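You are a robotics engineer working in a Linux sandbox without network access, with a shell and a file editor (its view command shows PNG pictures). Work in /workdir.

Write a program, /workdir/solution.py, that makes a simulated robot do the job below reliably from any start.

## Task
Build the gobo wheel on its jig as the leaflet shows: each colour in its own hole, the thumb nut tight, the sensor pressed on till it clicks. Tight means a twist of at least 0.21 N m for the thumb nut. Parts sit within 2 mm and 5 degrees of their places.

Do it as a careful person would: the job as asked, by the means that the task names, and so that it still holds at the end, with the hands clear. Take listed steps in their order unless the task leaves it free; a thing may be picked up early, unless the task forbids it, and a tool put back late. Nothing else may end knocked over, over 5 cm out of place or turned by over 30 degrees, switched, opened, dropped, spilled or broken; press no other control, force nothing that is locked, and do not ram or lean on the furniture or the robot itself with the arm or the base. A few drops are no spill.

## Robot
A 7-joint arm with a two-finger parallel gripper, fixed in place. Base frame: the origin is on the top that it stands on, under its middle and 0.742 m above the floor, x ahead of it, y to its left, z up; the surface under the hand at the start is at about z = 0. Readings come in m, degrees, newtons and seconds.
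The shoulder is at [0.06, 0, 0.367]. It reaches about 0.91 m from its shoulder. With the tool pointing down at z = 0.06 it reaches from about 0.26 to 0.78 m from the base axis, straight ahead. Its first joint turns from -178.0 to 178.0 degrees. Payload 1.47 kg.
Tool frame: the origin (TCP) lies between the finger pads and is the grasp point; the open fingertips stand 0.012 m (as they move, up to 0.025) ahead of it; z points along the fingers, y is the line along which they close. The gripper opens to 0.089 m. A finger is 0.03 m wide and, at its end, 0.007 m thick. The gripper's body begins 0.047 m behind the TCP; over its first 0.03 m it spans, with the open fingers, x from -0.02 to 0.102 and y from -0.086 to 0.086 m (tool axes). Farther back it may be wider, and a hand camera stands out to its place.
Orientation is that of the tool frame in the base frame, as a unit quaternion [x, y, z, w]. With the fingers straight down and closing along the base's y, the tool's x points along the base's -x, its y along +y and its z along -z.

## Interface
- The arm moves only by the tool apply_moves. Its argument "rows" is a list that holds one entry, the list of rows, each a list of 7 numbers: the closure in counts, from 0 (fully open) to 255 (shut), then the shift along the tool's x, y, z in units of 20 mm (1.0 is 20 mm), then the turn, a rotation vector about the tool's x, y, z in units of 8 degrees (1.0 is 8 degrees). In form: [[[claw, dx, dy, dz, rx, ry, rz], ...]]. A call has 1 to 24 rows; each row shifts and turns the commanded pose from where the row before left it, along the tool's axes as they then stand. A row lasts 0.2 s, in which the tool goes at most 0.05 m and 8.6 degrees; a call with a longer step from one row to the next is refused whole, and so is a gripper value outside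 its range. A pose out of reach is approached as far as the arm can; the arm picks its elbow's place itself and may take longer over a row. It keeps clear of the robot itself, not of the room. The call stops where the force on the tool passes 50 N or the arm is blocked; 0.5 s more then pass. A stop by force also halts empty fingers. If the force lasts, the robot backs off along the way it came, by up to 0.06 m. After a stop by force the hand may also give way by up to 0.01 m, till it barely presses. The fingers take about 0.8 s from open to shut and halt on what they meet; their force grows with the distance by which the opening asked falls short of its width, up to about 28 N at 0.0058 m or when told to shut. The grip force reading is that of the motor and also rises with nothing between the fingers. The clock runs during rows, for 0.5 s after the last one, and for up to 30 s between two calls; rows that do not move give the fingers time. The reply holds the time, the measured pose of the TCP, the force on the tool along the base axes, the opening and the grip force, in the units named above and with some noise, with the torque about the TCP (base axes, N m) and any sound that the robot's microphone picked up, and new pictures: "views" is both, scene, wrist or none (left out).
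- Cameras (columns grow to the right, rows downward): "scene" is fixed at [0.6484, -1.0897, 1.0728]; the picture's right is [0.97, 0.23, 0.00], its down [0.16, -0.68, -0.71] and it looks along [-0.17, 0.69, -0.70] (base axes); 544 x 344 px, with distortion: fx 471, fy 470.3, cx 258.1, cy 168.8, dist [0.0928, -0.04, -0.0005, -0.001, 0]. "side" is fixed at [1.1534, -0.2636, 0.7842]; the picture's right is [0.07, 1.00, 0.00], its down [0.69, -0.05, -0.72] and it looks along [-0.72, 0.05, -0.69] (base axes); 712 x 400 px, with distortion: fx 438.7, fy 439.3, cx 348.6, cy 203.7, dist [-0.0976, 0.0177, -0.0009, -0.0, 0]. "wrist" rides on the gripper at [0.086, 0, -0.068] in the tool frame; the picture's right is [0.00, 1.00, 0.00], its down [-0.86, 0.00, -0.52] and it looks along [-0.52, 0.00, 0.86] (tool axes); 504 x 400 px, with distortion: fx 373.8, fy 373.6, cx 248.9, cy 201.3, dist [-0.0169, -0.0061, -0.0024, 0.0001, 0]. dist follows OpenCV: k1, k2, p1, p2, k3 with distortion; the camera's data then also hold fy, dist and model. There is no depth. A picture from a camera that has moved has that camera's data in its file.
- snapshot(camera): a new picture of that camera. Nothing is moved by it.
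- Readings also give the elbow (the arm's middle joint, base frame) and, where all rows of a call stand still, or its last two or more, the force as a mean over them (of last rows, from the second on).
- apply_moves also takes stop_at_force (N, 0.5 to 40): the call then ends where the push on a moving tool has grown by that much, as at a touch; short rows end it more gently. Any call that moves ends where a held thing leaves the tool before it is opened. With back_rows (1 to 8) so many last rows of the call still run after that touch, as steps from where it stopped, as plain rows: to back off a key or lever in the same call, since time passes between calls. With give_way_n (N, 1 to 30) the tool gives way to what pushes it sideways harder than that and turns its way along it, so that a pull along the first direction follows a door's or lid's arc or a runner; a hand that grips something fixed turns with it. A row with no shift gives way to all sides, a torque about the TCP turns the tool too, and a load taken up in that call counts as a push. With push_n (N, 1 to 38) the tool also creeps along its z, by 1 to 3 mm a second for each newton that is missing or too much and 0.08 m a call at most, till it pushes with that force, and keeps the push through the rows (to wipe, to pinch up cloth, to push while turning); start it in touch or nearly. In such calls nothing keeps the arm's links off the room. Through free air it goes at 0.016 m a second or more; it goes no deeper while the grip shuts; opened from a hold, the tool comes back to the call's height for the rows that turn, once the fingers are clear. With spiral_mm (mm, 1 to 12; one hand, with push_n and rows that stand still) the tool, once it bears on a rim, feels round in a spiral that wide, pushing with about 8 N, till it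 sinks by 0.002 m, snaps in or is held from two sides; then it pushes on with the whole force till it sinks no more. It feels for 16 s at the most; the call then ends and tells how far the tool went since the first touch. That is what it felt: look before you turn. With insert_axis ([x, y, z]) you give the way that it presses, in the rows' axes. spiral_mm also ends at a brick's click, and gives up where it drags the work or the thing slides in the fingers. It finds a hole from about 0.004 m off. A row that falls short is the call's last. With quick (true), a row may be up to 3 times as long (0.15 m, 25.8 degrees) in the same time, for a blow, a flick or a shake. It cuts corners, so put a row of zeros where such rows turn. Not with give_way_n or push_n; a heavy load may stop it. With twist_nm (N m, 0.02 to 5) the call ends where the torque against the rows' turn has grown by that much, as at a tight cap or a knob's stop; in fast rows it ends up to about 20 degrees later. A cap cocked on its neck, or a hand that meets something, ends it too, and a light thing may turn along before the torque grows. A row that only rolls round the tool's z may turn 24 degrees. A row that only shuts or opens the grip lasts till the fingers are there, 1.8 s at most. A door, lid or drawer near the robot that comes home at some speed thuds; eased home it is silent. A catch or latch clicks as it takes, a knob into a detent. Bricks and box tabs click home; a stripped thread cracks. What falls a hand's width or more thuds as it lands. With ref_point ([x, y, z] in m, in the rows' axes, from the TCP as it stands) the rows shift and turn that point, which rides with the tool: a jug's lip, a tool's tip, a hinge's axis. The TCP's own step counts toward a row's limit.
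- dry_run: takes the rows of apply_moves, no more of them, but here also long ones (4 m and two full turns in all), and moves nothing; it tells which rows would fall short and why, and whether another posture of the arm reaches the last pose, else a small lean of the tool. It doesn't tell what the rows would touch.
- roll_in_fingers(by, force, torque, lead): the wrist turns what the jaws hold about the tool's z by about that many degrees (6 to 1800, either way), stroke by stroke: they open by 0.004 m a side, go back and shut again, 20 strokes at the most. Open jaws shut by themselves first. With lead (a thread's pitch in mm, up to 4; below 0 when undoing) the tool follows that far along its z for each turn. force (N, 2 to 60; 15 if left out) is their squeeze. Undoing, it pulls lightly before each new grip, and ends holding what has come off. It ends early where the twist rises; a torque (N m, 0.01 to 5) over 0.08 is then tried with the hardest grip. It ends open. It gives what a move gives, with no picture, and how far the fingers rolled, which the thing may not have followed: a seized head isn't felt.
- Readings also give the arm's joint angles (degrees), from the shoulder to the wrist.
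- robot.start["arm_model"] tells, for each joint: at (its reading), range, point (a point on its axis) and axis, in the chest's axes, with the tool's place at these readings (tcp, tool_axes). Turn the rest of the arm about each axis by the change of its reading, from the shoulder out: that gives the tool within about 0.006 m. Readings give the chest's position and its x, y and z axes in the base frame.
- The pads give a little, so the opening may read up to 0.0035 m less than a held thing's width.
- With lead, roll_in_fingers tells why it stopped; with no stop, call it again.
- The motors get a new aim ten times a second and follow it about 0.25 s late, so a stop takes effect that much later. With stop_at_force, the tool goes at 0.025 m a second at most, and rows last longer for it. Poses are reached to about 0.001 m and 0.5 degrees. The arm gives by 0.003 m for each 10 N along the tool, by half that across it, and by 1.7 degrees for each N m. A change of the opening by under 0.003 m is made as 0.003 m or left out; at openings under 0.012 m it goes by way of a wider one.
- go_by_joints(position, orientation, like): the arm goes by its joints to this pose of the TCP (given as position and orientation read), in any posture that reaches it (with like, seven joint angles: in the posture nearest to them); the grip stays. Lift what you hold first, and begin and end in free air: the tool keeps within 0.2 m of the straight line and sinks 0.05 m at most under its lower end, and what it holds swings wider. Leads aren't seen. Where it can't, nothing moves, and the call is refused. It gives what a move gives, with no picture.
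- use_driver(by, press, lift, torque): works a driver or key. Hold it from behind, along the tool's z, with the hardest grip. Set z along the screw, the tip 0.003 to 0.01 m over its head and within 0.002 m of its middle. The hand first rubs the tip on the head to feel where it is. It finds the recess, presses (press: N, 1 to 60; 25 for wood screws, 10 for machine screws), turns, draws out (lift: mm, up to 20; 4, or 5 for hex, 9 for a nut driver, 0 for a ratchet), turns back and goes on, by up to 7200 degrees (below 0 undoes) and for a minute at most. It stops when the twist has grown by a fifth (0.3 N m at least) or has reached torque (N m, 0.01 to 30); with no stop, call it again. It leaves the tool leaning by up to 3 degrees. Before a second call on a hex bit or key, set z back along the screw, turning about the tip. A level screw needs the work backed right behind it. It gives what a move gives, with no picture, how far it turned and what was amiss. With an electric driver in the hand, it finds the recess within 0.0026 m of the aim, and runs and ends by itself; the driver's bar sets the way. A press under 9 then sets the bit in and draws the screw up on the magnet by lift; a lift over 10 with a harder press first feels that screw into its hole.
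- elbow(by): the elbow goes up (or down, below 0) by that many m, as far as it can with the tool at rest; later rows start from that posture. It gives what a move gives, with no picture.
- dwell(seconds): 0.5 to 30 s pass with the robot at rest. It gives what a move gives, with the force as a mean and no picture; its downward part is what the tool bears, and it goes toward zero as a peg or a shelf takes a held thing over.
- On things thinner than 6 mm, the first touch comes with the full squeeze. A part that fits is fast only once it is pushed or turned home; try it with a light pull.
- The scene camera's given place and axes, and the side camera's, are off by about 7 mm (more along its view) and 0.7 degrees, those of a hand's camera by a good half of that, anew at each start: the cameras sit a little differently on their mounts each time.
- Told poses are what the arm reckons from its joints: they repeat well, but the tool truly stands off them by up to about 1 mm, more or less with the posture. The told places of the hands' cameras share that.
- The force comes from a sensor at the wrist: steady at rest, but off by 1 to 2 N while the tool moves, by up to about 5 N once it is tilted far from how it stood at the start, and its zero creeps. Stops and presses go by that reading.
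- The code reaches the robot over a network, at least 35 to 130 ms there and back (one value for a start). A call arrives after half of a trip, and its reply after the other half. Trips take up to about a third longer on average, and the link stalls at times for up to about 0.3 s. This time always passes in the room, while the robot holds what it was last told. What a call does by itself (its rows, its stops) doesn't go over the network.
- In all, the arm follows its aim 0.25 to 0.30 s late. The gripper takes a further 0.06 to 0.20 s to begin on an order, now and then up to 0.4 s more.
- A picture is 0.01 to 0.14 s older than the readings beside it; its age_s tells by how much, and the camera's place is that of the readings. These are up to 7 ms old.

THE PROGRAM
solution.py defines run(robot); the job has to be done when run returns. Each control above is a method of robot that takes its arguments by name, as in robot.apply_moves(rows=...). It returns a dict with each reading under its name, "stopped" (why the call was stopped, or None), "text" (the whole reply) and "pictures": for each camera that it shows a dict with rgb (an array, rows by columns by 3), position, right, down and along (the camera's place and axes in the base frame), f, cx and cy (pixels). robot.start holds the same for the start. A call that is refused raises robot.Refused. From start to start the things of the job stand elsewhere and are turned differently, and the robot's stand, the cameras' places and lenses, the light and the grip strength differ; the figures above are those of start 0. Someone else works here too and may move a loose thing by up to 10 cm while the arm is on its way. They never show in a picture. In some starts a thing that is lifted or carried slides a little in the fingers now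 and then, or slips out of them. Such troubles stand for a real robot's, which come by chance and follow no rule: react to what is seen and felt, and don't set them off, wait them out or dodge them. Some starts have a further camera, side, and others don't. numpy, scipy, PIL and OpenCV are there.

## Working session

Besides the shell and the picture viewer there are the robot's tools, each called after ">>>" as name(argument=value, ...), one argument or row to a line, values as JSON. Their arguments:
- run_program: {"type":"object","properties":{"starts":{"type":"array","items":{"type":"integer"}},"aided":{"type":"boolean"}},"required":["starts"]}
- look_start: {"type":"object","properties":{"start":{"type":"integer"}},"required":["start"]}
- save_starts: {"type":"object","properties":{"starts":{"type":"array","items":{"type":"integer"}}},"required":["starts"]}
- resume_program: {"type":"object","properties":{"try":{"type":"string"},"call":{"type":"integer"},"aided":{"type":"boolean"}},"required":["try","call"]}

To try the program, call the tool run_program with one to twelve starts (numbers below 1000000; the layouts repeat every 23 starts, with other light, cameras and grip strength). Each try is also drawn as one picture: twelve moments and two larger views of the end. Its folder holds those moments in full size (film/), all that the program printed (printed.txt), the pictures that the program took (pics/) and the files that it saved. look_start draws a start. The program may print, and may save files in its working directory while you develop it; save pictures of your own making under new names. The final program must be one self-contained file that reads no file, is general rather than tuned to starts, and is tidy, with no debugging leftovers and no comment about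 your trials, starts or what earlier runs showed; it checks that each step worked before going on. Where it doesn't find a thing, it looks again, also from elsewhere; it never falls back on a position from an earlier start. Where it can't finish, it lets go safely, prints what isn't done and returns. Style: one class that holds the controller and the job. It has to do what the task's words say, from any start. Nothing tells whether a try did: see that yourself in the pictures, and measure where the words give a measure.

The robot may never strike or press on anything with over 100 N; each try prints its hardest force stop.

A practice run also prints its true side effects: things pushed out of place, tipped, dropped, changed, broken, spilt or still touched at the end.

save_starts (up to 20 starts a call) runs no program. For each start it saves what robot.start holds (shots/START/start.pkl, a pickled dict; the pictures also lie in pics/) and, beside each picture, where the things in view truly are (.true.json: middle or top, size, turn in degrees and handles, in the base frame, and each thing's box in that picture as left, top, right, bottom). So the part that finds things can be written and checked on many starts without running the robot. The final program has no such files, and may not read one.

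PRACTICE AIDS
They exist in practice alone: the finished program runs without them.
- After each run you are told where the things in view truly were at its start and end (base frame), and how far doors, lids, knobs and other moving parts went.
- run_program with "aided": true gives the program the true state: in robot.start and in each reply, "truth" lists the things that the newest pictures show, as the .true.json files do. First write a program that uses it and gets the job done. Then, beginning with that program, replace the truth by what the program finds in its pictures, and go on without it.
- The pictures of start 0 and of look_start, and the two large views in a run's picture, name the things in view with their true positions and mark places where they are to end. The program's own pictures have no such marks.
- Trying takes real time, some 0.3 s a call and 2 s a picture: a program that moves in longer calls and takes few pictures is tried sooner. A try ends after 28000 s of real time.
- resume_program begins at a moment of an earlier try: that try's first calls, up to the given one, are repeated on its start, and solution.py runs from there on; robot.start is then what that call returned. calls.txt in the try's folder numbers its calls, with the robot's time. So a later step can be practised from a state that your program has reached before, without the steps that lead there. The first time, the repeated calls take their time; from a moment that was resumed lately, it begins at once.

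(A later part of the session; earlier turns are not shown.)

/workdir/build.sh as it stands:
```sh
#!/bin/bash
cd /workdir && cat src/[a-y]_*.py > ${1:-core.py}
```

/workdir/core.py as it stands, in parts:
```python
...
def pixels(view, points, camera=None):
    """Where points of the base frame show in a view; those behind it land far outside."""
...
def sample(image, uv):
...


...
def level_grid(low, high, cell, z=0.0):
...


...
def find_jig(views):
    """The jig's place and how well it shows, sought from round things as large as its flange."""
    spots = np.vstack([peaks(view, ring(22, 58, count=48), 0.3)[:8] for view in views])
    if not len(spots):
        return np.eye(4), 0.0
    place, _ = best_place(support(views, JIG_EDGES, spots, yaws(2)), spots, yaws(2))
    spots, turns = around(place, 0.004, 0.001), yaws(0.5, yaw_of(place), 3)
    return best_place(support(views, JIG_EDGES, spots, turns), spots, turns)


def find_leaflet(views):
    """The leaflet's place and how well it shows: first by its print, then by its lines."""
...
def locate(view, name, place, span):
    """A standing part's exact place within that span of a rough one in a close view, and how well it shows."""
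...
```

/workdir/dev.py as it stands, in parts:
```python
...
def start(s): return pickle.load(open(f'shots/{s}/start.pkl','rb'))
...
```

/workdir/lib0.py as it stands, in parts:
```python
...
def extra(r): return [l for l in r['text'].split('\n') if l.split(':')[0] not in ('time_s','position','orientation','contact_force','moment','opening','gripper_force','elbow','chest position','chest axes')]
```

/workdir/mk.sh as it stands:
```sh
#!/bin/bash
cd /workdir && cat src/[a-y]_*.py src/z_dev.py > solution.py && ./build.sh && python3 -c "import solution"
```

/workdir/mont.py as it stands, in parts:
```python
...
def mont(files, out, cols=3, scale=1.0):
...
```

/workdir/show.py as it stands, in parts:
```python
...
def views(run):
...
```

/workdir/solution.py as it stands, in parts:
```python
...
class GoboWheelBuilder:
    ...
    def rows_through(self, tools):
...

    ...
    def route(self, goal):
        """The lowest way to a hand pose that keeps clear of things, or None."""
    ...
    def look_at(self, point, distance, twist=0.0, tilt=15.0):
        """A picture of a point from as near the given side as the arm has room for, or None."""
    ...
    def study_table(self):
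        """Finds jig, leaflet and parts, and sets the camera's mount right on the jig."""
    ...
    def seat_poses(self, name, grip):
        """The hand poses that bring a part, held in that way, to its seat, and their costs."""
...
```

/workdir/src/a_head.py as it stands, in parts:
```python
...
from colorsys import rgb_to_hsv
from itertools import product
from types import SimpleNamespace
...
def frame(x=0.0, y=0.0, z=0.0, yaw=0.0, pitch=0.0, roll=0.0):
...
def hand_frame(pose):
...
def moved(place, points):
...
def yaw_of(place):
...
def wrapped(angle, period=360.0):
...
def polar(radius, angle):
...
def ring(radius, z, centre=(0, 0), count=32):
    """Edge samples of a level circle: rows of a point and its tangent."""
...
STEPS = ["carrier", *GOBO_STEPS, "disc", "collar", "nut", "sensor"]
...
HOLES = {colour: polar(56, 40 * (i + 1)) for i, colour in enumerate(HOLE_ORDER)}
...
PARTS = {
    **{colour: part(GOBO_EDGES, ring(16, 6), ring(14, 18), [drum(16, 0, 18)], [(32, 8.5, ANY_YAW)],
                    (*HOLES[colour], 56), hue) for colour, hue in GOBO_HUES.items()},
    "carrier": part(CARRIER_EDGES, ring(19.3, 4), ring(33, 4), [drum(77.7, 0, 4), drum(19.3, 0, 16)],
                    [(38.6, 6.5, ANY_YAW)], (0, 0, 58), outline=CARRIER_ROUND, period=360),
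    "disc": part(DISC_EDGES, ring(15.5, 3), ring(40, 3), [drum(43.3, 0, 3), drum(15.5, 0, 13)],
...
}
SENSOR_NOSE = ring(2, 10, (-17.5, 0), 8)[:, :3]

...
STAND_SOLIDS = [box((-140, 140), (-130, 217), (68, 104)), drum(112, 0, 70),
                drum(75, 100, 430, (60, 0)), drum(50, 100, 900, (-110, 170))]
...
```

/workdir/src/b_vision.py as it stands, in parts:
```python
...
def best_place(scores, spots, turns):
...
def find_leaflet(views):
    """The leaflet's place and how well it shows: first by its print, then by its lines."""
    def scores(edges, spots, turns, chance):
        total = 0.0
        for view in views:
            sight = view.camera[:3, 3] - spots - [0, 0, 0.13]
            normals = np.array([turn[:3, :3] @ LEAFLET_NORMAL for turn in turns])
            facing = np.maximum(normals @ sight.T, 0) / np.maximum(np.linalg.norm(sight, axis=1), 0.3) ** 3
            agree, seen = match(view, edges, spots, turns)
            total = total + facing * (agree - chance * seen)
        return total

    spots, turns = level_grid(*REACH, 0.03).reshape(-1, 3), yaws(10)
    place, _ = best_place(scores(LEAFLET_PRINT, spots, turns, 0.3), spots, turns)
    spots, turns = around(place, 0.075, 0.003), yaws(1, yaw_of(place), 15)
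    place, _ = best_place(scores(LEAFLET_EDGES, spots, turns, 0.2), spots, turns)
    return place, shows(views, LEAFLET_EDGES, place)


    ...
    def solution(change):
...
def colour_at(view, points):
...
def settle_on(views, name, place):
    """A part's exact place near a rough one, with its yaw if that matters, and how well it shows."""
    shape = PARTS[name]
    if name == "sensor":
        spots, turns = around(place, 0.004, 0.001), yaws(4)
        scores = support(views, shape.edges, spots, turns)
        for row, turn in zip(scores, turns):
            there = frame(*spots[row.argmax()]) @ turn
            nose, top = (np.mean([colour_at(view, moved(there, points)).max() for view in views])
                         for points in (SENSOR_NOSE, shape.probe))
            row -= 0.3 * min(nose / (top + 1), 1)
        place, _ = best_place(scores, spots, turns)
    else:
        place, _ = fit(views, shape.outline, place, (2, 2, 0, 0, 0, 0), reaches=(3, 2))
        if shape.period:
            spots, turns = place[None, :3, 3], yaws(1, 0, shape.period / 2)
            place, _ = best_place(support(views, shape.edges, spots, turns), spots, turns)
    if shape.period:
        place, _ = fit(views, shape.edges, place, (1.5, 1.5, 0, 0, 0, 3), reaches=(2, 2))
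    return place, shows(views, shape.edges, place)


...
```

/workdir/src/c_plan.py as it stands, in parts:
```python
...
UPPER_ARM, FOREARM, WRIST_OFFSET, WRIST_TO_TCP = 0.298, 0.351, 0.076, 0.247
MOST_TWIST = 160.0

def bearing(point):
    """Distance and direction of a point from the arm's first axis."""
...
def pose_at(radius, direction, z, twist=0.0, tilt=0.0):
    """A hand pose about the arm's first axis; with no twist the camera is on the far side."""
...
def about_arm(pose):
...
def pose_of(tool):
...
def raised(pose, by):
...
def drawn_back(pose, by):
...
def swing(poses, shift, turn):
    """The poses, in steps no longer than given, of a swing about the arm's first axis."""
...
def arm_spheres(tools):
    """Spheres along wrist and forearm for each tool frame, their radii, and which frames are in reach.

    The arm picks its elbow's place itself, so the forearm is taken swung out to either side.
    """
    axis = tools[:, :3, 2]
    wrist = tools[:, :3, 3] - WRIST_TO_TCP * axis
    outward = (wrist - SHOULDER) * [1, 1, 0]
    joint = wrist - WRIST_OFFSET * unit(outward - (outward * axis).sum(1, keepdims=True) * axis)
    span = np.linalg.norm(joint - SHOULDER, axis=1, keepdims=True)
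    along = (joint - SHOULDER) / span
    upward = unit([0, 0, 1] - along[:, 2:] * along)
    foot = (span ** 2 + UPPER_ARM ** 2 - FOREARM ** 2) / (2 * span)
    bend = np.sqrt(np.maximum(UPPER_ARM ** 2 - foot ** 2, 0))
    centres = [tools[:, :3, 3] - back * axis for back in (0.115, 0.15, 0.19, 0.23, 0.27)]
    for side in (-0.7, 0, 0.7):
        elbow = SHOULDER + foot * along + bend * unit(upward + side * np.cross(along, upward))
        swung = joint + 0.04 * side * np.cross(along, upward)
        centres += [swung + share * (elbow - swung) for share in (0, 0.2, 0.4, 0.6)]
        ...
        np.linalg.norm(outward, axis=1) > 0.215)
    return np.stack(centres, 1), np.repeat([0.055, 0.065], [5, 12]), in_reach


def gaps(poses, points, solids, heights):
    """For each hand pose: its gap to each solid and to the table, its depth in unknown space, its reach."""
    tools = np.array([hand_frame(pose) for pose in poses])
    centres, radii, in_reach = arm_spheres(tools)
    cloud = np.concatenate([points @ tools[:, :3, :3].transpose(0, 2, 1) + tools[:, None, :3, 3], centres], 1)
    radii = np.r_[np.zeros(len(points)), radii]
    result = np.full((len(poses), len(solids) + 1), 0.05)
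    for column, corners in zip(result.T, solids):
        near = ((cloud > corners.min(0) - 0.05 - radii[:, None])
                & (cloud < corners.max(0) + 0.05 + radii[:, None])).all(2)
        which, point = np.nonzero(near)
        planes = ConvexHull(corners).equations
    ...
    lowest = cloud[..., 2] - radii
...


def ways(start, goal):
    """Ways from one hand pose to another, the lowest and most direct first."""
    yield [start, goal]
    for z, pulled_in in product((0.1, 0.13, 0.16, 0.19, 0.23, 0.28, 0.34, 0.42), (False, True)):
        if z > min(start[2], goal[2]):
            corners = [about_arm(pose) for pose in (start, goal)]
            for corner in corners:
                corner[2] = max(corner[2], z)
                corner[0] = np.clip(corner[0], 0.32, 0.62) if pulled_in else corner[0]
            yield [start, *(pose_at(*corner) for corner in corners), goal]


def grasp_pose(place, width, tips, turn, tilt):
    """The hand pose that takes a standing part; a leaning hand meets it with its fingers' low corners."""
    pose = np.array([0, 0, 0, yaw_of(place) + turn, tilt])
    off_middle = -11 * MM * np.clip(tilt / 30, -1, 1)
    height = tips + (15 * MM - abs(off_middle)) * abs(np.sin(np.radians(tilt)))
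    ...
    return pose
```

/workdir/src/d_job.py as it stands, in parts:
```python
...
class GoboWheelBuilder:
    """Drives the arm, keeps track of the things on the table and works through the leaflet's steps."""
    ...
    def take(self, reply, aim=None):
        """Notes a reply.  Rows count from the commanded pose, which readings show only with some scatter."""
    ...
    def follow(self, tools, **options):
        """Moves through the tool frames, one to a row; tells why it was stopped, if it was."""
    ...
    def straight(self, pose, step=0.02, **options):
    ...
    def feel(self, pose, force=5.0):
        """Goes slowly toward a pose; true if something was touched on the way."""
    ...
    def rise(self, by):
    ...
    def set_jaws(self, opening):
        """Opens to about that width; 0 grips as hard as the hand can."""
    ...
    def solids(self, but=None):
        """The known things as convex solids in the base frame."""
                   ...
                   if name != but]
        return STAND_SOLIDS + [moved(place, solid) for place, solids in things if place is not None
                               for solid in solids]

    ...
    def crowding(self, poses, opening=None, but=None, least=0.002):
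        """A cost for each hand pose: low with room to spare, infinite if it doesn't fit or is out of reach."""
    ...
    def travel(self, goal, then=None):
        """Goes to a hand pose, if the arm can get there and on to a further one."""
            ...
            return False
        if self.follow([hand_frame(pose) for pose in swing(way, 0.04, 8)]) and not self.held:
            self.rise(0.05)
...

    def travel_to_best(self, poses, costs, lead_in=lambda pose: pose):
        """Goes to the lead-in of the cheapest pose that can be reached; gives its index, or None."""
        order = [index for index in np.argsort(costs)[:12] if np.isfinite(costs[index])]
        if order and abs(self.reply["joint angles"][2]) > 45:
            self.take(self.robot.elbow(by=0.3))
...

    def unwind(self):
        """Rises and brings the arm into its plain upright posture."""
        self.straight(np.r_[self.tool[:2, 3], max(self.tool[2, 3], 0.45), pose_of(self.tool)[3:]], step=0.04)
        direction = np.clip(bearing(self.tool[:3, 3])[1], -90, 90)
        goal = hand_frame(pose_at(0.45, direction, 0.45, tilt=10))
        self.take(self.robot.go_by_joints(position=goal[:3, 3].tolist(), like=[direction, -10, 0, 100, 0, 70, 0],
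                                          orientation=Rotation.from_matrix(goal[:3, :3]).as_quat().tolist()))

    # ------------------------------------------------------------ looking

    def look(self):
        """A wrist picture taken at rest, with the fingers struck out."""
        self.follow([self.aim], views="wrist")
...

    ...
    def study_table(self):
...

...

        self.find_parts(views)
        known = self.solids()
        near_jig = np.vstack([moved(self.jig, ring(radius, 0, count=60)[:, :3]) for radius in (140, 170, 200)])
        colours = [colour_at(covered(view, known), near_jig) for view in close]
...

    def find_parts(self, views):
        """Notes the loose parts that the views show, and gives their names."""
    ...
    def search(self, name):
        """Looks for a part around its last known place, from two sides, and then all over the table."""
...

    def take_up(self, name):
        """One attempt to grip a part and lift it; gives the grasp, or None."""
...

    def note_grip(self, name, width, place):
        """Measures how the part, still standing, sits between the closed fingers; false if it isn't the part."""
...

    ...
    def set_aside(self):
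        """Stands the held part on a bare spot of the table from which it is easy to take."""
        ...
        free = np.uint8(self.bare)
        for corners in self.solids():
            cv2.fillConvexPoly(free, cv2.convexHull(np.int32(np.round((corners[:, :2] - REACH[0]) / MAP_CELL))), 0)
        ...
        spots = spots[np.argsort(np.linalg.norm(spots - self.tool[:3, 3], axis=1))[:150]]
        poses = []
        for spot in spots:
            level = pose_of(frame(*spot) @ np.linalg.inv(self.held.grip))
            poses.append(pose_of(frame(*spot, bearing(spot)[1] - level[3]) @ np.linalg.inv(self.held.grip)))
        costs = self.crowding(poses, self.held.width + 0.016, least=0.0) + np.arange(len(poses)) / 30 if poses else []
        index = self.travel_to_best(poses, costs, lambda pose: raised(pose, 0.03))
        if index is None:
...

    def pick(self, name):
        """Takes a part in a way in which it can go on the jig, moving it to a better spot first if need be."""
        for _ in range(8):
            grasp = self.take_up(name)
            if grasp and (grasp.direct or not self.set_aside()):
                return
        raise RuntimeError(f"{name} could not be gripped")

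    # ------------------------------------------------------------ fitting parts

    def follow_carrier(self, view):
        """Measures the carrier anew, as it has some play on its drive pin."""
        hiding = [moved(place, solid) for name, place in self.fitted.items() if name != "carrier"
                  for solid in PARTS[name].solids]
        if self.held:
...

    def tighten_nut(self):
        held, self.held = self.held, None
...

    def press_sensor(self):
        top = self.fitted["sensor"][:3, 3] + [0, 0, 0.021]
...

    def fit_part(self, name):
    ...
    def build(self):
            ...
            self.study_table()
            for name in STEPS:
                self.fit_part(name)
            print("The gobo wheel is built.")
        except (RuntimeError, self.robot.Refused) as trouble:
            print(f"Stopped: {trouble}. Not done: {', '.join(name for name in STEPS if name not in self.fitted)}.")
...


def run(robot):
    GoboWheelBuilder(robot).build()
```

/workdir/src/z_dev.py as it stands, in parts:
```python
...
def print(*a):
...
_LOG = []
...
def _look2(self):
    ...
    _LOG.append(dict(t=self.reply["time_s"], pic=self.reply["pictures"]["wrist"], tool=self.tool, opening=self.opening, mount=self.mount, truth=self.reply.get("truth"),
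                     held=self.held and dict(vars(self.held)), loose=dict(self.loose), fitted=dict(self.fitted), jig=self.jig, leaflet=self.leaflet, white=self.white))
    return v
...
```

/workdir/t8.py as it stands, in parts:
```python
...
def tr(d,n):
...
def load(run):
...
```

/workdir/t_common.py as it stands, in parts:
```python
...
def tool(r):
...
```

View /workdir/v/a.png

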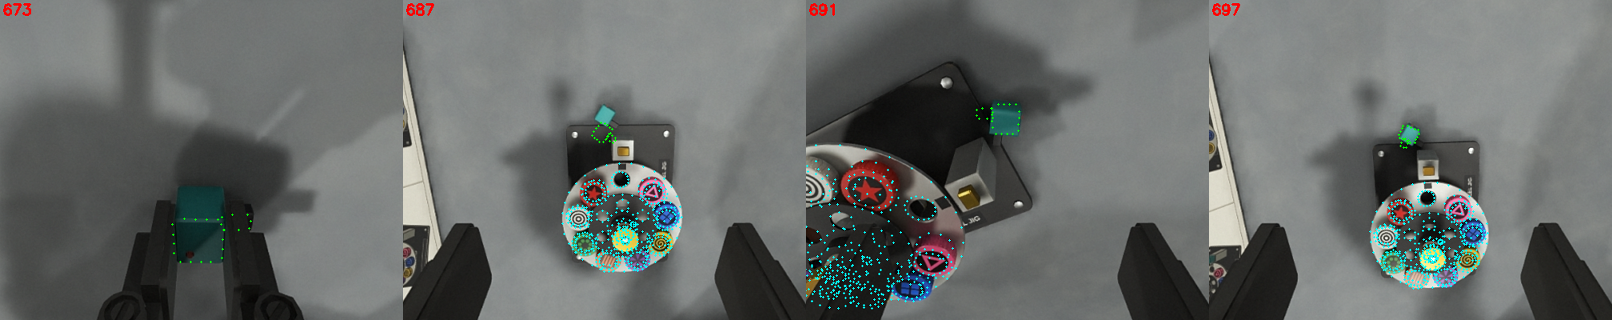

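```bash
cd /workdir && python3 - <<'E'
def edit(p):
    global s,path
    path=p; s=open(p).read()
def sub(a,b,new):
    global s
    i=s.index(a); j=s.index(b,i); s=s[:i]+new+s[j:]
def rep(a,b):
    global s
    assert a in s,a; s=s.replace(a,b)
def save(): open(path,'w').write(s)

edit('src/c_plan.py')
rep('''    """For each hand pose: its gap to each solid and to the table, its depth in unknown space, its reach."""
''','''    """For each hand pose: its gap to each solid and to the table, its depth in unknown space, its reach.

    The robot's own solids come first; the arm itself keeps its forearm off those.
    """
''')
rep('''    result = np.full((len(poses), len(solids) + 1), 0.05)
    for column, corners in zip(result.T, solids):
        near = ((cloud > corners.min(0) - 0.05 - radii[:, None])
                & (cloud < corners.max(0) + 0.05 + radii[:, None])).all(2)
''','''    solids = STAND_SOLIDS + solids
    result = np.full((len(poses), len(solids) + 1), 0.05)
    for k, (column, corners) in enumerate(zip(result.T, solids)):
        near = ((cloud > corners.min(0) - 0.05 - radii[:, None])
                & (cloud < corners.max(0) + 0.05 + radii[:, None])).all(2)
        near &= (radii < FOREARM_RADIUS) | (k >= len(STAND_SOLIDS))
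''')
rep("np.repeat([0.055, 0.065], [5, 12])","np.repeat([WRIST_RADIUS, FOREARM_RADIUS], [5, 12])")
rep("MOST_TWIST = 160.0","WRIST_RADIUS, FOREARM_RADIUS = 0.055, 0.065\nMOST_TWIST = 160.0")
sub("def ways(","def grasp_pose",'''def ways(start, goal):
    """Ways from one hand pose to another, the lowest and most direct first."""
    def leads(pose, z):
        above = raised(pose, max(z - pose[2], 0))
        radius, direction, height, twist, tilt = about_arm(above)
        easy = pose_at(np.clip(radius, 0.33, 0.62), direction, height, twist, np.clip(tilt, -12, 12))
        return [[above]] if np.allclose(easy[[0, 1, 4]], above[[0, 1, 4]]) else [[above], [easy], [above, easy]]

    yield [start, goal]
    for z in (0.08, 0.1, 0.115, 0.13, 0.145, 0.16, 0.19, 0.23, 0.28, 0.34, 0.42):
        if z > min(start[2], goal[2]):
            for out, back in product(leads(start, z), leads(goal, z)):
                yield [start, *out, *back[::-1], goal]


''')
save()

edit('src/d_job.py')
rep('''        return STAND_SOLIDS + [moved(place, solid) for place, solids in things if place is not None
                               for solid in solids]''','''        return [moved(place, solid) for place, solids in things if place is not None for solid in solids]''')
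rep("known = self.solids()\n","known = STAND_SOLIDS + self.solids()\n")
rep("for corners in self.solids():","for corners in STAND_SOLIDS + self.solids():")
rep('''        if order and abs(self.reply["joint angles"][2]) > 45:''','''        if order and abs(self.reply["joint angles"][2]) > 45 and abs(pose_of(self.aim)[4]) < 15:''')
rep('''        if self.follow([hand_frame(pose) for pose in swing(way, 0.04, 8)])''','''        if self.held: print("   WAY", len(way), max(p[2] for p in way))
        if self.follow([hand_frame(pose) for pose in swing(way, 0.04, 8)])''')
sub("    def unwind","    # ------------------------------------------------------------ looking",'''    def unwind(self):
        """Rises and brings the arm into its plain upright posture."""
        direction = np.clip(bearing(self.tool[:3, 3])[1], -90, 90)
        goal = pose_at(0.45, direction, 0.45, tilt=10)
        if self.jig is None or not self.travel(goal):
            self.rise(max(0.45 - self.tool[2, 3], 0))
        quaternion = Rotation.from_matrix(hand_frame(goal)[:3, :3]).as_quat()
        with suppress(self.robot.Refused):
            self.take(self.robot.go_by_joints(position=goal[:3].tolist(), orientation=quaternion.tolist(),
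                                              like=[direction, -10, 0, 100, 0, 70, 0]))

''')
sub("    def take_up","    def note_grip",'''    def come_near(self, name, distance, shunned):
        """Brings the hand that far in front of the best grasp of a part, and gives the grasp."""
        grasps = self.grasps(name)
        if not grasps:
            raise RuntimeError(f"there is no room to take {name}")
        costs = [each.cost + shunned(each.pose) for each in grasps]
        if distance < 0.1:
            self.set_jaws(grasps[np.argmin(costs)].opening)
        index = self.travel_to_best([each.pose for each in grasps], costs, lambda pose: drawn_back(pose, distance))
        if index is None:
            raise RuntimeError(f"{name} is out of reach")
        if distance < 0.1 and abs(self.opening - grasps[index].opening) > 0.003:
            self.set_jaws(grasps[index].opening)
        return grasps[index]

    def take_up(self, name, tried):
        """One attempt to grip a part and lift it, from another side than those tried; gives the grasp, or None."""
        def shunned(pose):
            return sum(2 * (abs(wrapped(pose[3] - yaw)) < 35) for yaw in tried)

        grasp = self.come_near(name, 0.12, shunned)
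        if name not in self.find_parts([self.look()]):
            tried.append(grasp.pose[3])
            self.search(name)
            return None
        before, facing = self.loose[name], grasp.pose[3]
        grasp = self.come_near(name, 0.036, lambda pose: shunned(pose) + abs(wrapped(pose[3] - facing)) / 45)
        tried.append(grasp.pose[3])
        place, score = locate(self.look(), name, before, 0.006)
        if score < 0.4:
            return None
        pose = grasp.pose + np.r_[place[:3, 3] - before[:3, 3], wrapped(yaw_of(place) - yaw_of(before)), 0]
        self.straight(drawn_back(pose, 0.03))
        if not self.feel(pose):
            self.set_jaws(0)
            if abs(self.opening - grasp.width) < 0.003 and self.note_grip(name, grasp.width, place):
                self.rise(0.03)
                return grasp
            self.set_jaws(grasp.opening)
        self.straight(drawn_back(pose, 0.04))
        return None

''')
rep('''        poses = []
        for spot in spots:
            level = pose_of(frame(*spot) @ np.linalg.inv(self.held.grip))
            poses.append(pose_of(frame(*spot, bearing(spot)[1] - level[3]) @ np.linalg.inv(self.held.grip)))
        costs = self.crowding(poses, self.held.width + 0.016, least=0.0) + np.arange(len(poses)) / 30 if poses else []
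''','''        if not len(spots):
            return False
        turn = pose_of(np.linalg.inv(self.held.grip))[3]
        poses = [pose_of(frame(*spot, bearing(spot)[1] - turn) @ np.linalg.inv(self.held.grip)) for spot in spots]
        upright = [np.r_[spot[:2], 0.03, pose[3], 0] for spot, pose in zip(spots, poses)]
        costs = np.arange(len(poses)) / 30 + sum(self.crowding(each, self.held.width + 0.016, least=0.0)
                                                 for each in (poses, upright))
''')
sub("    def pick(","    # ------------------------------------------------------------ fitting",'''    def pick(self, name):
        """Takes a part in a way in which it can go on the jig, moving it to a better spot first if need be."""
        tried = []
        for _ in range(8):
            if name not in self.loose:
                self.search(name)
            grasp = self.take_up(name, tried)
            if grasp and (grasp.direct or not self.set_aside()):
                return
            if grasp:
                tried.clear()
        raise RuntimeError(f"{name} could not be gripped")

''')
sub("    def tighten_nut","    def press_sensor",'''    def square_carrier(self):
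        """Turns the carrier to the middle of its play on the drive pin."""
        width, tips, turns = PARTS["carrier"].grips[0]
        for _ in range(4):
            self.set_jaws(width + 0.008)
            poses = [grasp_pose(self.fitted["carrier"], width, tips, turn, 0) for turn in turns]
            costs = self.crowding(poses, width + 0.008, "carrier", least=0.0)
            index = self.travel_to_best(poses, costs, lambda pose: raised(pose, 0.04))
            if index is None:
                return
            self.follow_carrier(self.look())
            askew = wrapped(yaw_of(self.fitted["carrier"]) - yaw_of(self.jig))
            print("   SQUARE", askew)
            if abs(askew) < 0.7:
                return
            pose = np.r_[self.jig[:2, 3], poses[index][2:]]
            if not self.feel(pose):
                self.set_jaws(0)
                self.follow([frame(*self.jig[:2, 3], yaw=-askew) @ frame(*-self.jig[:2, 3]) @ self.aim])
                self.set_jaws(width + 0.008)
                turn = self.jig @ frame(yaw=-askew) @ np.linalg.inv(self.jig)
                self.fitted = {name: turn @ place for name, place in self.fitted.items()}
            self.rise(0.04)

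    def tighten_nut(self):
        width, self.held = self.held.width, None
        self.set_jaws(width + 0.008)
        self.straight(grasp_pose(self.jig @ frame(z=0.106), width, 0.004, yaw_of(self.aim) - yaw_of(self.jig), 0))
        for _ in range(8):
            self.take(self.robot.roll_in_fingers(by=720, force=20, torque=0.3, lead=1.5))
            print("nut", self.reply["stopped"], self.reply["fingers rolled"], self.reply["moment"], self.tool[2, 3])
            if self.reply["stopped"]:
                break
        self.claw = 125
        self.rise(0.036)

''')
rep('''            for name in STEPS:
                self.fit_part(name)''','''            for name in STEPS:
                if name == "disc":
                    self.square_carrier()
                self.fit_part(name)''')
save()
edit('src/a_head.py')
rep("from itertools","from contextlib import suppress\nfrom itertools")
save()
edit('src/z_dev.py')
rep('''    try:
        GoboWheelBuilder(robot).build()
    finally:
''','''    b = GoboWheelBuilder(robot)
    try:
        _main(b)
    finally:
        if _LOG: _LOG[-1].update(heights=b.heights, bare=b.bare)
''')
rep("def run(robot):","def _main(b): b.build()\n#EXTRA\ndef run(robot):")
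save()
E
python3 - <<'E'
import pickle
L=pickle.load(open('/workdir/runs/013_start2/log.pkl','rb'))
print(L[0].keys())
E
cat > t11.py <<'E'
# sensor top pictures, rectified in its true frame
from t8 import *
ims=[]
for run in ['013_start0','013_start2','013_start7','012_start0','012_start2']:
    k=0
    for d,v in views(run):
        t=tr(d,'sensor')
        if t and t['tilt']==0 and t['centre'][2]<.02 and np.linalg.norm(v.camera[:3,3]-t['centre'])<.24 and k<6:
            P=frame(*(np.array(t['centre'][:2])+polar(.0062,t['yaw'])),0,t['yaw'])
            g=level_grid((-.028,-.02),(.02,.02),.0002,.021)[::-1]
            uv=pixels(v,moved(P,g))
            if sample(v.usable,uv).mean()>.6: ims.append(sample(v.rgb,uv)[...,::-1].clip(0,255).astype(np.uint8)); k+=1
mont(ims,'v/a.png',6,1)
E
python3 t11.py
```

```text
dict_keys(['t', 'pic', 'tool', 'opening', 'mount', 'truth', 'held', 'loose', 'fitted', 'jig', 'leaflet', 'white'])
```

View /workdir/v/a.png

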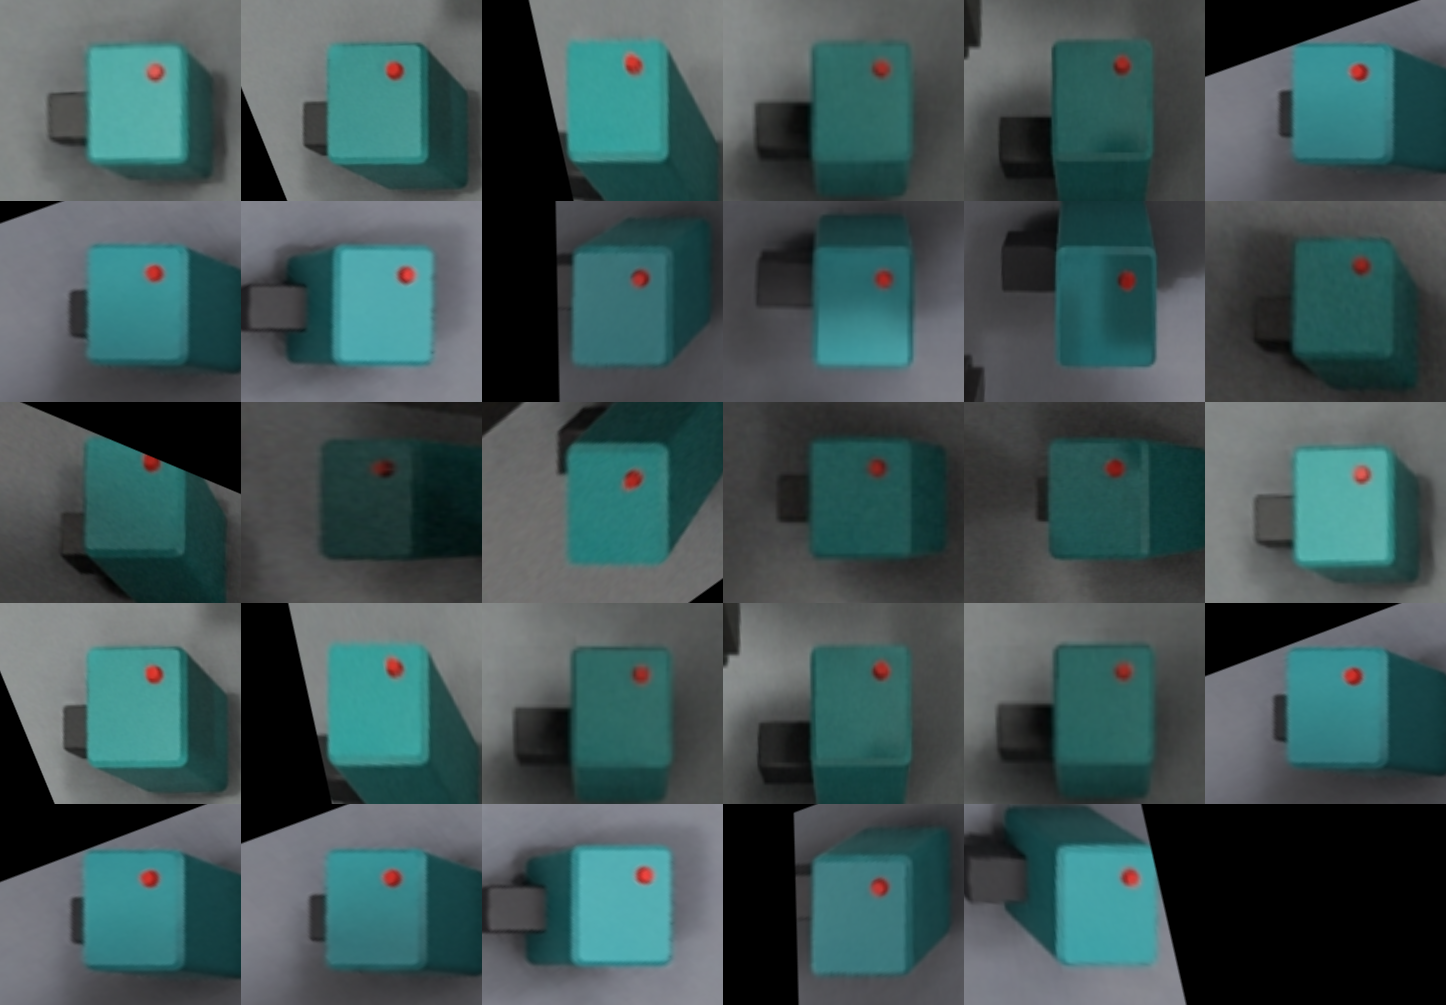

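```bash
cd /workdir && cat > ed.py <<'E'
class edit:
    def __init__(s,p): s.p='/workdir/src/'+p; s.s=open(s.p).read()
    def __enter__(s): return s
    def __exit__(s,t,*a):
        if t is None: open(s.p,'w').write(s.s)
    def sub(s,a,b,new):
        i=s.s.index(a); j=s.s.index(b,i) if b else len(s.s); s.s=s.s[:i]+new+s.s[j:]
    def rep(s,a,b):
        assert a in s.s,a; s.s=s.s.replace(a,b)
E
python3 - <<'E'
from ed import *
with edit('a_head.py') as e:
    e.rep("SENSOR_NOSE = ring(2, 10, (-17.5, 0), 8)[:, :3]","SENSOR_LAMP = ring(0.7, 21.5, (3.9, 6.2), 4)[:, :3]")
with edit('b_vision.py') as e:
    e.sub("            there = frame(*spots[row.argmax()]) @ turn","        place, _ = best_place(scores",'''            lamp = moved(frame(*spots[row.argmax()]) @ turn, SENSOR_LAMP)
            red, green, _ = np.mean([colour_at(view, lamp) for view in views], 0)
            row += 0.5 * (red - green) / (red + green + 1)
''')
with edit('z_dev.py') as e:
    e.rep("white=self.white))","white=self.white, note=getattr(self, 'note', None)))")
E
cat > mk.sh <<'E'
#!/bin/bash
# mk.sh [extra.py]: dev build
cd /workdir && cat src/[a-y]_*.py src/z_dev.py > solution.py && ./build.sh
if [ -n "$1" ]; then python3 - "$1" <<'P'
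import sys
s=open('solution.py').read(); open('solution.py','w').write(s.replace('#EXTRA',open(sys.argv[1]).read()))
P
fi
python3 -c "import solution"
E
cat > x_drop.py <<'E'
def _main(b):
    b.unwind(); b.study_table()
    rng = np.random.default_rng(int(b.jig[0, 3] * 1e6))
    k = [0, 2, 3, 4, 5, 6][rng.integers(6)]
    for name in STEPS[:k]: b.fit_part(name)
    rest = STEPS[k:]
    if k == 0: rest = ["carrier", "disc", "sensor", "red", "white", "nut"]
    for name in rest:
        try:
            b.pick(name)
            had = "carrier" in b.fitted
            if not had: b.fitted["carrier"] = b.jig @ frame(z=.058)
            poses, costs = b.seat_poses(name, b.held.grip)
            if not had: del b.fitted["carrier"]
            hover = (0.017 if name in HOLES else 0.014 if name == "sensor" else 0.116 - PARTS[name].seat[2])
            goal = raised(poses[np.argmin(costs)], hover)
            way = b.route(goal)
            if way is None: b.set_aside(); continue
            steps = list(swing(way, 0.04, 8))
            near = [i for i, p in enumerate(steps) if np.linalg.norm(p[:2] - b.jig[:2, 3]) < 0.16] or [len(steps) - 1]
            i = max(near[rng.integers(len(near))] - 2, 0)
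            steps += [steps[-1]] * 3
            tools = [hand_frame(p) for p in steps[:i + 3]]
            if len(tools) > 20: b.follow(tools[:-20]); tools = tools[-20:]
            rows = b.rows_through(tools)
            for r in rows[-3:]: r[0] = 60
            b.held = None; b.claw = 60
            b.take(b.robot.apply_moves(rows=[rows]), tools[-1])
        except (Slipped, RuntimeError) as e:
            print("LOST real", name, e)
        spot = np.r_[b.tool[:2, 3], 0.03]
        b.loose.pop(name, None)
        b.rise(0.06); b.set_jaws(0.089)
        b.note = name
        for twist, tilt in ((0, 15), (-90, 0), (90, 0), (0, -15)):
            b.look_at(spot, 0.3, twist, tilt)
        b.note = None
E
./mk.sh x_drop.py
```

```text
(no output)
```

>>> run_program(
  starts=[1,3,5,6,8,9,10,11],
  aided=true,
)

```text
start 1: the program ran to its end; ended at 368 s after 216 calls; force stops 0; side effects: none; picture: runs/014_start1/film.png
truly, at the start (base frame, m): gobo carrier middle [0.2, 0.657, 0.008], turned -19.0 degrees; red gobo middle [0.059, 0.393, 0.009], turned -3.0 degrees; white gobo middle [0.321, 0.147, 0.009], turned -84.0 degrees; green gobo middle [0.367, 0.077, 0.009], turned 89.0 degrees; orange gobo middle [0.427, 0.429, 0.009], turned -63.0 degrees; purple gobo middle [0.463, 0.112, 0.009], turned -49.0 degrees; yellow gobo middle [0.208, 0.251, 0.009], turned -155.0 degrees; blue gobo middle [0.168, 0.468, 0.009], turned 0.0 degrees; pink gobo middle [0.408, 0.507, 0.009], turned -161.0 degrees; retaining disc middle [0.475, 0.241, 0.007], turned -175.0 degrees; nylon collar middle [0.317, 0.282, 0.005], turned -35.0 degrees; thumb nut middle [0.373, 0.261, 0.007], turned -90.0 degrees; index sensor middle [0.265, -0.106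, 0.011], turned 151.0 degrees
truly, at the end (base frame, m): gobo carrier middle [0.258, 0.549, 0.014], turned -55.0 degrees; red gobo middle [0.166, 0.366, 0.009], turned -174.0 degrees; white gobo middle [0.285, 0.128, 0.009], turned 166.0 degrees; green gobo middle [0.367, 0.077, 0.009], turned 89.0 degrees; orange gobo middle [0.427, 0.429, 0.009], turned -63.0 degrees; purple gobo middle [0.463, 0.112, 0.009], turned -49.0 degrees; yellow gobo middle [0.208, 0.251, 0.009], turned -155.0 degrees; blue gobo middle [0.168, 0.468, 0.009], turned 0.0 degrees; pink gobo middle [0.408, 0.507, 0.009], turned -161.0 degrees; retaining disc middle [0.475, 0.239, 0.007], turned -176.0 degrees; nylon collar middle [0.317, 0.282, 0.005], turned -36.0 degrees; thumb nut middle [0.354, 0.335, 0.015], turned 145.0 degrees; index sensor middle [0.312, 0.251, 0.011], turned -140.0 degrees; leaflet middle [0.675, 0.289, 0.133], turned -95.0 degrees
LOST real disc

start 3: the program ran to its end; ended at 759 s after 499 calls; force stops 0; side effects: none; picture: runs/014_start3/film.png
truly, at the start (base frame, m): gobo carrier middle [0.503, 0.261, 0.008], turned -68.0 degrees; red gobo middle [0.372, -0.171, 0.009], turned -123.0 degrees; white gobo middle [0.345, 0.144, 0.009], turned -115.0 degrees; green gobo middle [0.174, -0.276, 0.009], turned 12.0 degrees; orange gobo middle [0.47, -0.04, 0.009], turned 37.0 degrees; purple gobo middle [0.265, 0.032, 0.009], turned -163.0 degrees; yellow gobo middle [0.008, -0.209, 0.009], turned -171.0 degrees; blue gobo middle [0.201, -0.001, 0.009], turned 68.0 degrees; pink gobo middle [0.574, -0.04, 0.009], turned 38.0 degrees; retaining disc middle [0.631, 0.029, 0.007], turned -112.0 degrees; nylon collar middle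 [0.76, 0.06, 0.005], turned 12.0 degrees; thumb nut middle [0.271, -0.126, 0.007], turned 170.0 degrees; index sensor middle [0.153, -0.343, 0.011], turned -121.0 degrees; leaflet middle [0.634, -0.263, 0.133], turned -131.0 degrees
truly, at the end (base frame, m): gobo carrier middle [0.396, 0.043, 0.066], turned -131.0 degrees; red gobo middle [0.407, -0.125, 0.009], turned 58.0 degrees; white gobo middle [0.343, 0.141, 0.009], turned -119.0 degrees; green gobo middle [0.451, 0.033, 0.065], turned 171.0 degrees; orange gobo middle [0.445, 0.071, 0.065], turned 114.0 degrees; purple gobo middle [0.362, 0.18, 0.009], turned 16.0 degrees; yellow gobo middle [0.392, 0.008, 0.071], turned -117.0 degrees; blue gobo middle [0.341, -0.128, 0.009], turned 96.0 degrees; pink gobo middle [0.34, 0.035, 0.068], turned 53.0 degrees; retaining disc middle [0.484, 0.057, 0.051], turned -84.0 degrees; nylon collar middle [0.76, 0.06, 0.005], turned 12.0 degrees; thumb nut middle [0.286, -0.117, 0.007], turned -176.0 degrees; index sensor middle [0.256, -0.047, 0.012], turned -88.0 degrees; leaflet middle [0.634, -0.263, 0.133], turned -131.0 degrees
LOST real white white could not be gripped
LOST real collar there is no room to take collar

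start 5: the program ran to its end; ended at 707 s after 455 calls; force stops 0; side effects: none; picture: runs/014_start5/film.png
truly, at the start (base frame, m): gobo carrier middle [0.581, -0.465, 0.008], turned 166.0 degrees; red gobo middle [0.186, -0.383, 0.009], turned 72.0 degrees; white gobo middle [0.189, -0.04, 0.009], turned 5.0 degrees; green gobo middle [0.372, 0.031, 0.009], turned 25.0 degrees; orange gobo middle [0.232, -0.263, 0.009], turned 96.0 degrees; purple gobo middle [0.241, -0.14, 0.009], turned 136.0 degrees; yellow gobo middle [0.268, 0.088, 0.009], turned 34.0 degrees; blue gobo middle [0.511, -0.13, 0.009], turned -75.0 degrees; pink gobo middle [0.553, -0.224, 0.009], turned 123.0 degrees; retaining disc middle [0.458, -0.652, 0.007], turned 34.0 degrees; nylon collar middle [0.278, -0.328, 0.005], turned -14.0 degrees; thumb nut middle [0.092, -0.216, 0.007], turned -94.0 degrees; index sensor middle [0.333, -0.41, 0.011], turned 118.0 degrees; leaflet middle [0.094, -0.497, 0.133], turned 134.0 degrees
truly, at the end (base frame, m): gobo carrier middle [0.443, -0.282, 0.066], turned 135.0 degrees; red gobo middle [0.387, -0.277, 0.065], turned 54.0 degrees; white gobo middle [0.397, -0.314, 0.065], turned -55.0 degrees; green gobo middle [0.428, -0.335, 0.065], turned 7.0 degrees; orange gobo middle [0.467, -0.333, 0.065], turned 108.0 degrees; purple gobo middle [0.403, -0.238, 0.071], turned -118.0 degrees; yellow gobo middle [0.512, -0.208, 0.009], turned 67.0 degrees; blue gobo middle [0.512, -0.132, 0.009], turned -89.0 degrees; pink gobo middle [0.438, -0.226, 0.065], turned 54.0 degrees; retaining disc middle [0.438, -0.453, 0.007], turned 46.0 degrees; nylon collar middle [0.28, -0.327, 0.005], turned -12.0 degrees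; thumb nut middle [0.307, -0.341, 0.007], turned -71.0 degrees; index sensor middle [0.332, -0.409, 0.011], turned 117.0 degrees; leaflet middle [0.094, -0.497, 0.133], turned 134.0 degrees

start 6: the program ran to its end; ended at 487 s after 288 calls; force stops 0; side effects: none; picture: runs/014_start6/film.png
truly, at the start (base frame, m): gobo carrier middle [0.158, 0.252, 0.008], turned -8.0 degrees; red gobo middle [0.367, -0.267, 0.009], turned -76.0 degrees; white gobo middle [0.454, -0.112, 0.009], turned -29.0 degrees; green gobo middle [0.614, -0.306, 0.009], turned -172.0 degrees; orange gobo middle [0.297, -0.113, 0.009], turned 139.0 degrees; purple gobo middle [0.337, -0.392, 0.009], turned -158.0 degrees; yellow gobo middle [0.507, -0.185, 0.009], turned 66.0 degrees; blue gobo middle [0.593, 0.109, 0.009], turned 155.0 degrees; pink gobo middle [0.526, -0.048, 0.009], turned 142.0 degrees; retaining disc middle [0.441, 0.23, 0.007], turned -17.0 degrees; nylon collar middle [0.498, 0.01, 0.005], turned -97.0 degrees; thumb nut middle [0.676, -0.1, 0.007], turned -100.0 degrees; index sensor middle [0.346, 0.158, 0.011], turned 36.0 degrees; leaflet middle [0.669, 0.249, 0.133], turned -51.0 degrees
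truly, at the end (base frame, m): gobo carrier middle [0.36, 0.143, 0.029], turned -35.0 degrees; red gobo middle [0.377, -0.002, 0.023], turned 104.0 degrees; white gobo middle [0.424, -0.066, 0.009], turned 32.0 degrees; green gobo middle [0.614, -0.306, 0.009], turned -172.0 degrees; orange gobo middle [0.297, -0.113, 0.009], turned 139.0 degrees; purple gobo middle [0.337, -0.392, 0.009], turned -158.0 degrees; yellow gobo middle [0.507, -0.185, 0.009], turned 66.0 degrees; blue gobo middle [0.593, 0.109, 0.009], turned 155.0 degrees; pink gobo middle [0.526, -0.048, 0.009], turned 142.0 degrees; retaining disc middle [0.418, 0.032, 0.016], turned -40.0 degrees; nylon collar middle [0.498, 0.01, 0.005], turned -97.0 degrees; thumb nut middle [0.458, 0.05, 0.009], turned -72.0 degrees; index sensor middle [0.346, 0.158, 0.011], turned 36.0 degrees; leaflet middle [0.669, 0.249, 0.133], turned -51.0 degrees
LOST real sensor sensor was not found

start 8: the program ran to its end; ended at 519 s after 348 calls; force stops 0; side effects: none; picture: runs/014_start8/film.png
truly, at the start (base frame, m): gobo carrier middle [0.018, 0.332, 0.008], turned 60.0 degrees; red gobo middle [0.537, 0.43, 0.009], turned -129.0 degrees; white gobo middle [0.473, 0.294, 0.009], turned 71.0 degrees; green gobo middle [0.497, 0.136, 0.009], turned 3.0 degrees; orange gobo middle [0.421, 0.198, 0.009], turned -33.0 degrees; purple gobo middle [0.543, 0.308, 0.009], turned -117.0 degrees; yellow gobo middle [0.613, -0.014, 0.009], turned 122.0 degrees; blue gobo middle [0.561, 0.194, 0.009], turned 117.0 degrees; pink gobo middle [0.369, 0.139, 0.009], turned 174.0 degrees; retaining disc middle [0.257, 0.32, 0.007], turned -4.0 degrees; nylon collar middle [0.488, 0.242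, 0.005], turned 96.0 degrees; thumb nut middle [0.391, 0.051, 0.007], turned 135.0 degrees; index sensor middle [0.624, 0.122, 0.011], turned 164.0 degrees
truly, at the end (base frame, m):

start 9: the program crashed; ended at 328 s after 215 calls; force stops 0; side effects: none; picture: runs/014_start9/film.png
truly, at the start (base frame, m): gobo carrier middle [0.653, 0.315, 0.008], turned -109.0 degrees; red gobo middle [0.295, -0.131, 0.009], turned 108.0 degrees; white gobo middle [0.159, 0.032, 0.009], turned -106.0 degrees; green gobo middle [0.374, -0.095, 0.009], turned -121.0 degrees; orange gobo middle [0.344, -0.01, 0.009], turned -15.0 degrees; purple gobo middle [0.309, 0.067, 0.009], turned 26.0 degrees; yellow gobo middle [0.37, 0.29, 0.009], turned -133.0 degrees; blue gobo middle [0.548, 0.054, 0.009], turned 153.0 degrees; pink gobo middle [0.477, -0.001, 0.009], turned -124.0 degrees; retaining disc middle [0.77, 0.147, 0.007], turned 114.0 degrees; nylon collar middle [0.555, -0.087, 0.005], turned 75.0 degrees; thumb nut middle [0.243, -0.173, 0.007], turned 104.0 degrees; index sensor middle [0.629, -0.048, 0.011], turned 47.0 degrees; leaflet middle [0.683, -0.216, 0.133], turned -144.0 degrees
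truly, at the end (base frame, m): gobo carrier middle [0.519, 0.159, 0.066], turned -137.0 degrees; red gobo middle [0.295, -0.131, 0.009], turned 108.0 degrees; white gobo middle [0.195, -0.002, 0.009], turned 88.0 degrees; green gobo middle [0.573, 0.143, 0.065], turned -14.0 degrees; orange gobo middle [0.571, 0.182, 0.065], turned 17.0 degrees; purple gobo middle [0.309, 0.067, 0.009], turned 26.0 degrees; yellow gobo middle [0.37, 0.29, 0.009], turned -133.0 degrees; blue gobo middle [0.548, 0.054, 0.009], turned 153.0 degrees; pink gobo middle [0.477, -0.001, 0.009], turned -124.0 degrees; retaining disc middle [0.77, 0.147, 0.007], turned 114.0 degrees; nylon collar middle [0.555, -0.087, 0.005], turned 75.0 degrees; thumb nut middle [0.243, -0.173, 0.007], turned 104.0 degrees; index sensor middle [0.629, -0.048, 0.011], turned 47.0 degrees
LOST white 208.4 [0.2468 0.0981 0.0682] stopped in row 4: the held thing left the tool; the commanded pose is now the measured one
Traceback (most recent call last):
  File "solution.py", line 1310, in run
    _main(b)
    ~~~~~^^^
  File "solution.py", line 1273, in _main
    for name in STEPS[:k]: b.fit_part(name)
                           ~~~~~~~~~~^^^^^^
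  File "solution.py", line 1172, in fit_part
    self.pick(name)
    ~~~~~~~~~^^^^^^
  File "solution.py", line 1066, in pick
    raise RuntimeError(f"{name} could not be gripped")
RuntimeError: white could not be gripped

start 10: the program ran to its end; ended at 455 s after 294 calls; force stops 0; side effects: none; picture: runs/014_start10/film.png
truly, at the start (base frame, m): gobo carrier middle [0.248, 0.094, 0.008], turned -33.0 degrees; red gobo middle [0.707, -0.219, 0.009], turned -29.0 degrees; white gobo middle [0.661, -0.254, 0.009], turned -116.0 degrees; green gobo middle [0.47, -0.355, 0.009], turned 22.0 degrees; orange gobo middle [0.599, -0.056, 0.009], turned -100.0 degrees; purple gobo middle [0.573, -0.229, 0.009], turned -152.0 degrees; yellow gobo middle [0.686, -0.154, 0.009], turned -116.0 degrees; blue gobo middle [0.719, -0.385, 0.009], turned -1.0 degrees; pink gobo middle [0.84, -0.279, 0.009], turned -159.0 degrees; retaining disc middle [0.427, 0.146, 0.007], turned 56.0 degrees; nylon collar middle [0.537, 0.018, 0.005], turned -130.0 degrees; thumb nut middle [0.583, -0.359, 0.007], turned -103.0 degrees; index sensor middle [0.537, -0.085, 0.011], turned 127.0 degrees
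truly, at the end (base frame, m): gobo carrier middle [0.407, 0.128, 0.02], turned -29.0 degrees; red gobo middle [0.608, -0.174, 0.009], turned -30.0 degrees; white gobo middle [0.582, -0.095, 0.009], turned -127.0 degrees; green gobo middle [0.47, -0.355, 0.009], turned 22.0 degrees; orange gobo middle [0.599, -0.056, 0.009], turned -100.0 degrees; purple gobo middle [0.579, -0.232, 0.009], turned -144.0 degrees; yellow gobo middle [0.686, -0.154, 0.009], turned -116.0 degrees; blue gobo middle [0.719, -0.385, 0.009], turned -1.0 degrees; pink gobo middle [0.84, -0.279, 0.009], turned -159.0 degrees; retaining disc middle [0.427, 0.146, 0.007], turned 56.0 degrees; nylon collar middle [0.537, 0.018, 0.005], turned -130.0 degrees; thumb nut middle [0.554, -0.193, 0.007], turned -32.0 degrees; index sensor middle [0.554, -0.074, 0.012], turned 122.0 degrees; leaflet middle [0.798, 0.032, 0.133], turned -43.0 degrees
LOST real disc disc was not found

start 11: the program ran to its end; ended at 403 s after 251 calls; force stops 0; side effects: none; picture: runs/014_start11/film.png
truly, at the start (base frame, m): gobo carrier middle [0.784, -0.018, 0.008], turned -146.0 degrees; red gobo middle [0.319, -0.19, 0.009], turned 55.0 degrees; white gobo middle [0.464, -0.256, 0.009], turned 106.0 degrees; green gobo middle [0.3, 0.098, 0.009], turned -149.0 degrees; orange gobo middle [0.65, -0.365, 0.009], turned 168.0 degrees; purple gobo middle [0.25, -0.29, 0.009], turned 62.0 degrees; yellow gobo middle [0.143, -0.262, 0.009], turned -70.0 degrees; blue gobo middle [0.321, -0.111, 0.009], turned -26.0 degrees; pink gobo middle [0.591, 0.044, 0.009], turned -144.0 degrees; retaining disc middle [0.746, -0.331, 0.007], turned -67.0 degrees; nylon collar middle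 [0.562, -0.271, 0.005], turned -139.0 degrees; thumb nut middle [0.402, -0.205, 0.007], turned 141.0 degrees; index sensor middle [0.628, -0.256, 0.011], turned -165.0 degrees; leaflet middle [0.639, -0.518, 0.133], turned -177.0 degrees
truly, at the end (base frame, m): gobo carrier middle [0.54, -0.041, 0.037], turned -164.0 degrees; red gobo middle [0.495, -0.19, 0.017], turned 159.0 degrees; white gobo middle [0.442, -0.271, 0.009], turned 99.0 degrees; green gobo middle [0.3, 0.098, 0.009], turned -149.0 degrees; orange gobo middle [0.65, -0.365, 0.009], turned 168.0 degrees; purple gobo middle [0.25, -0.29, 0.009], turned 62.0 degrees; yellow gobo middle [0.143, -0.262, 0.009], turned -70.0 degrees; blue gobo middle [0.321, -0.111, 0.009], turned -26.0 degrees; pink gobo middle [0.591, 0.044, 0.009], turned -144.0 degrees; retaining disc middle [0.56, -0.202, 0.015], turned -77.0 degrees; nylon collar middle [0.562, -0.271, 0.005], turned -139.0 degrees; thumb nut middle [0.412, -0.218, 0.007], turned 124.0 degrees; index sensor middle [0.632, -0.276, 0.012], turned -164.0 degrees; leaflet middle [0.639, -0.518, 0.133], turned -177.0 degrees
```

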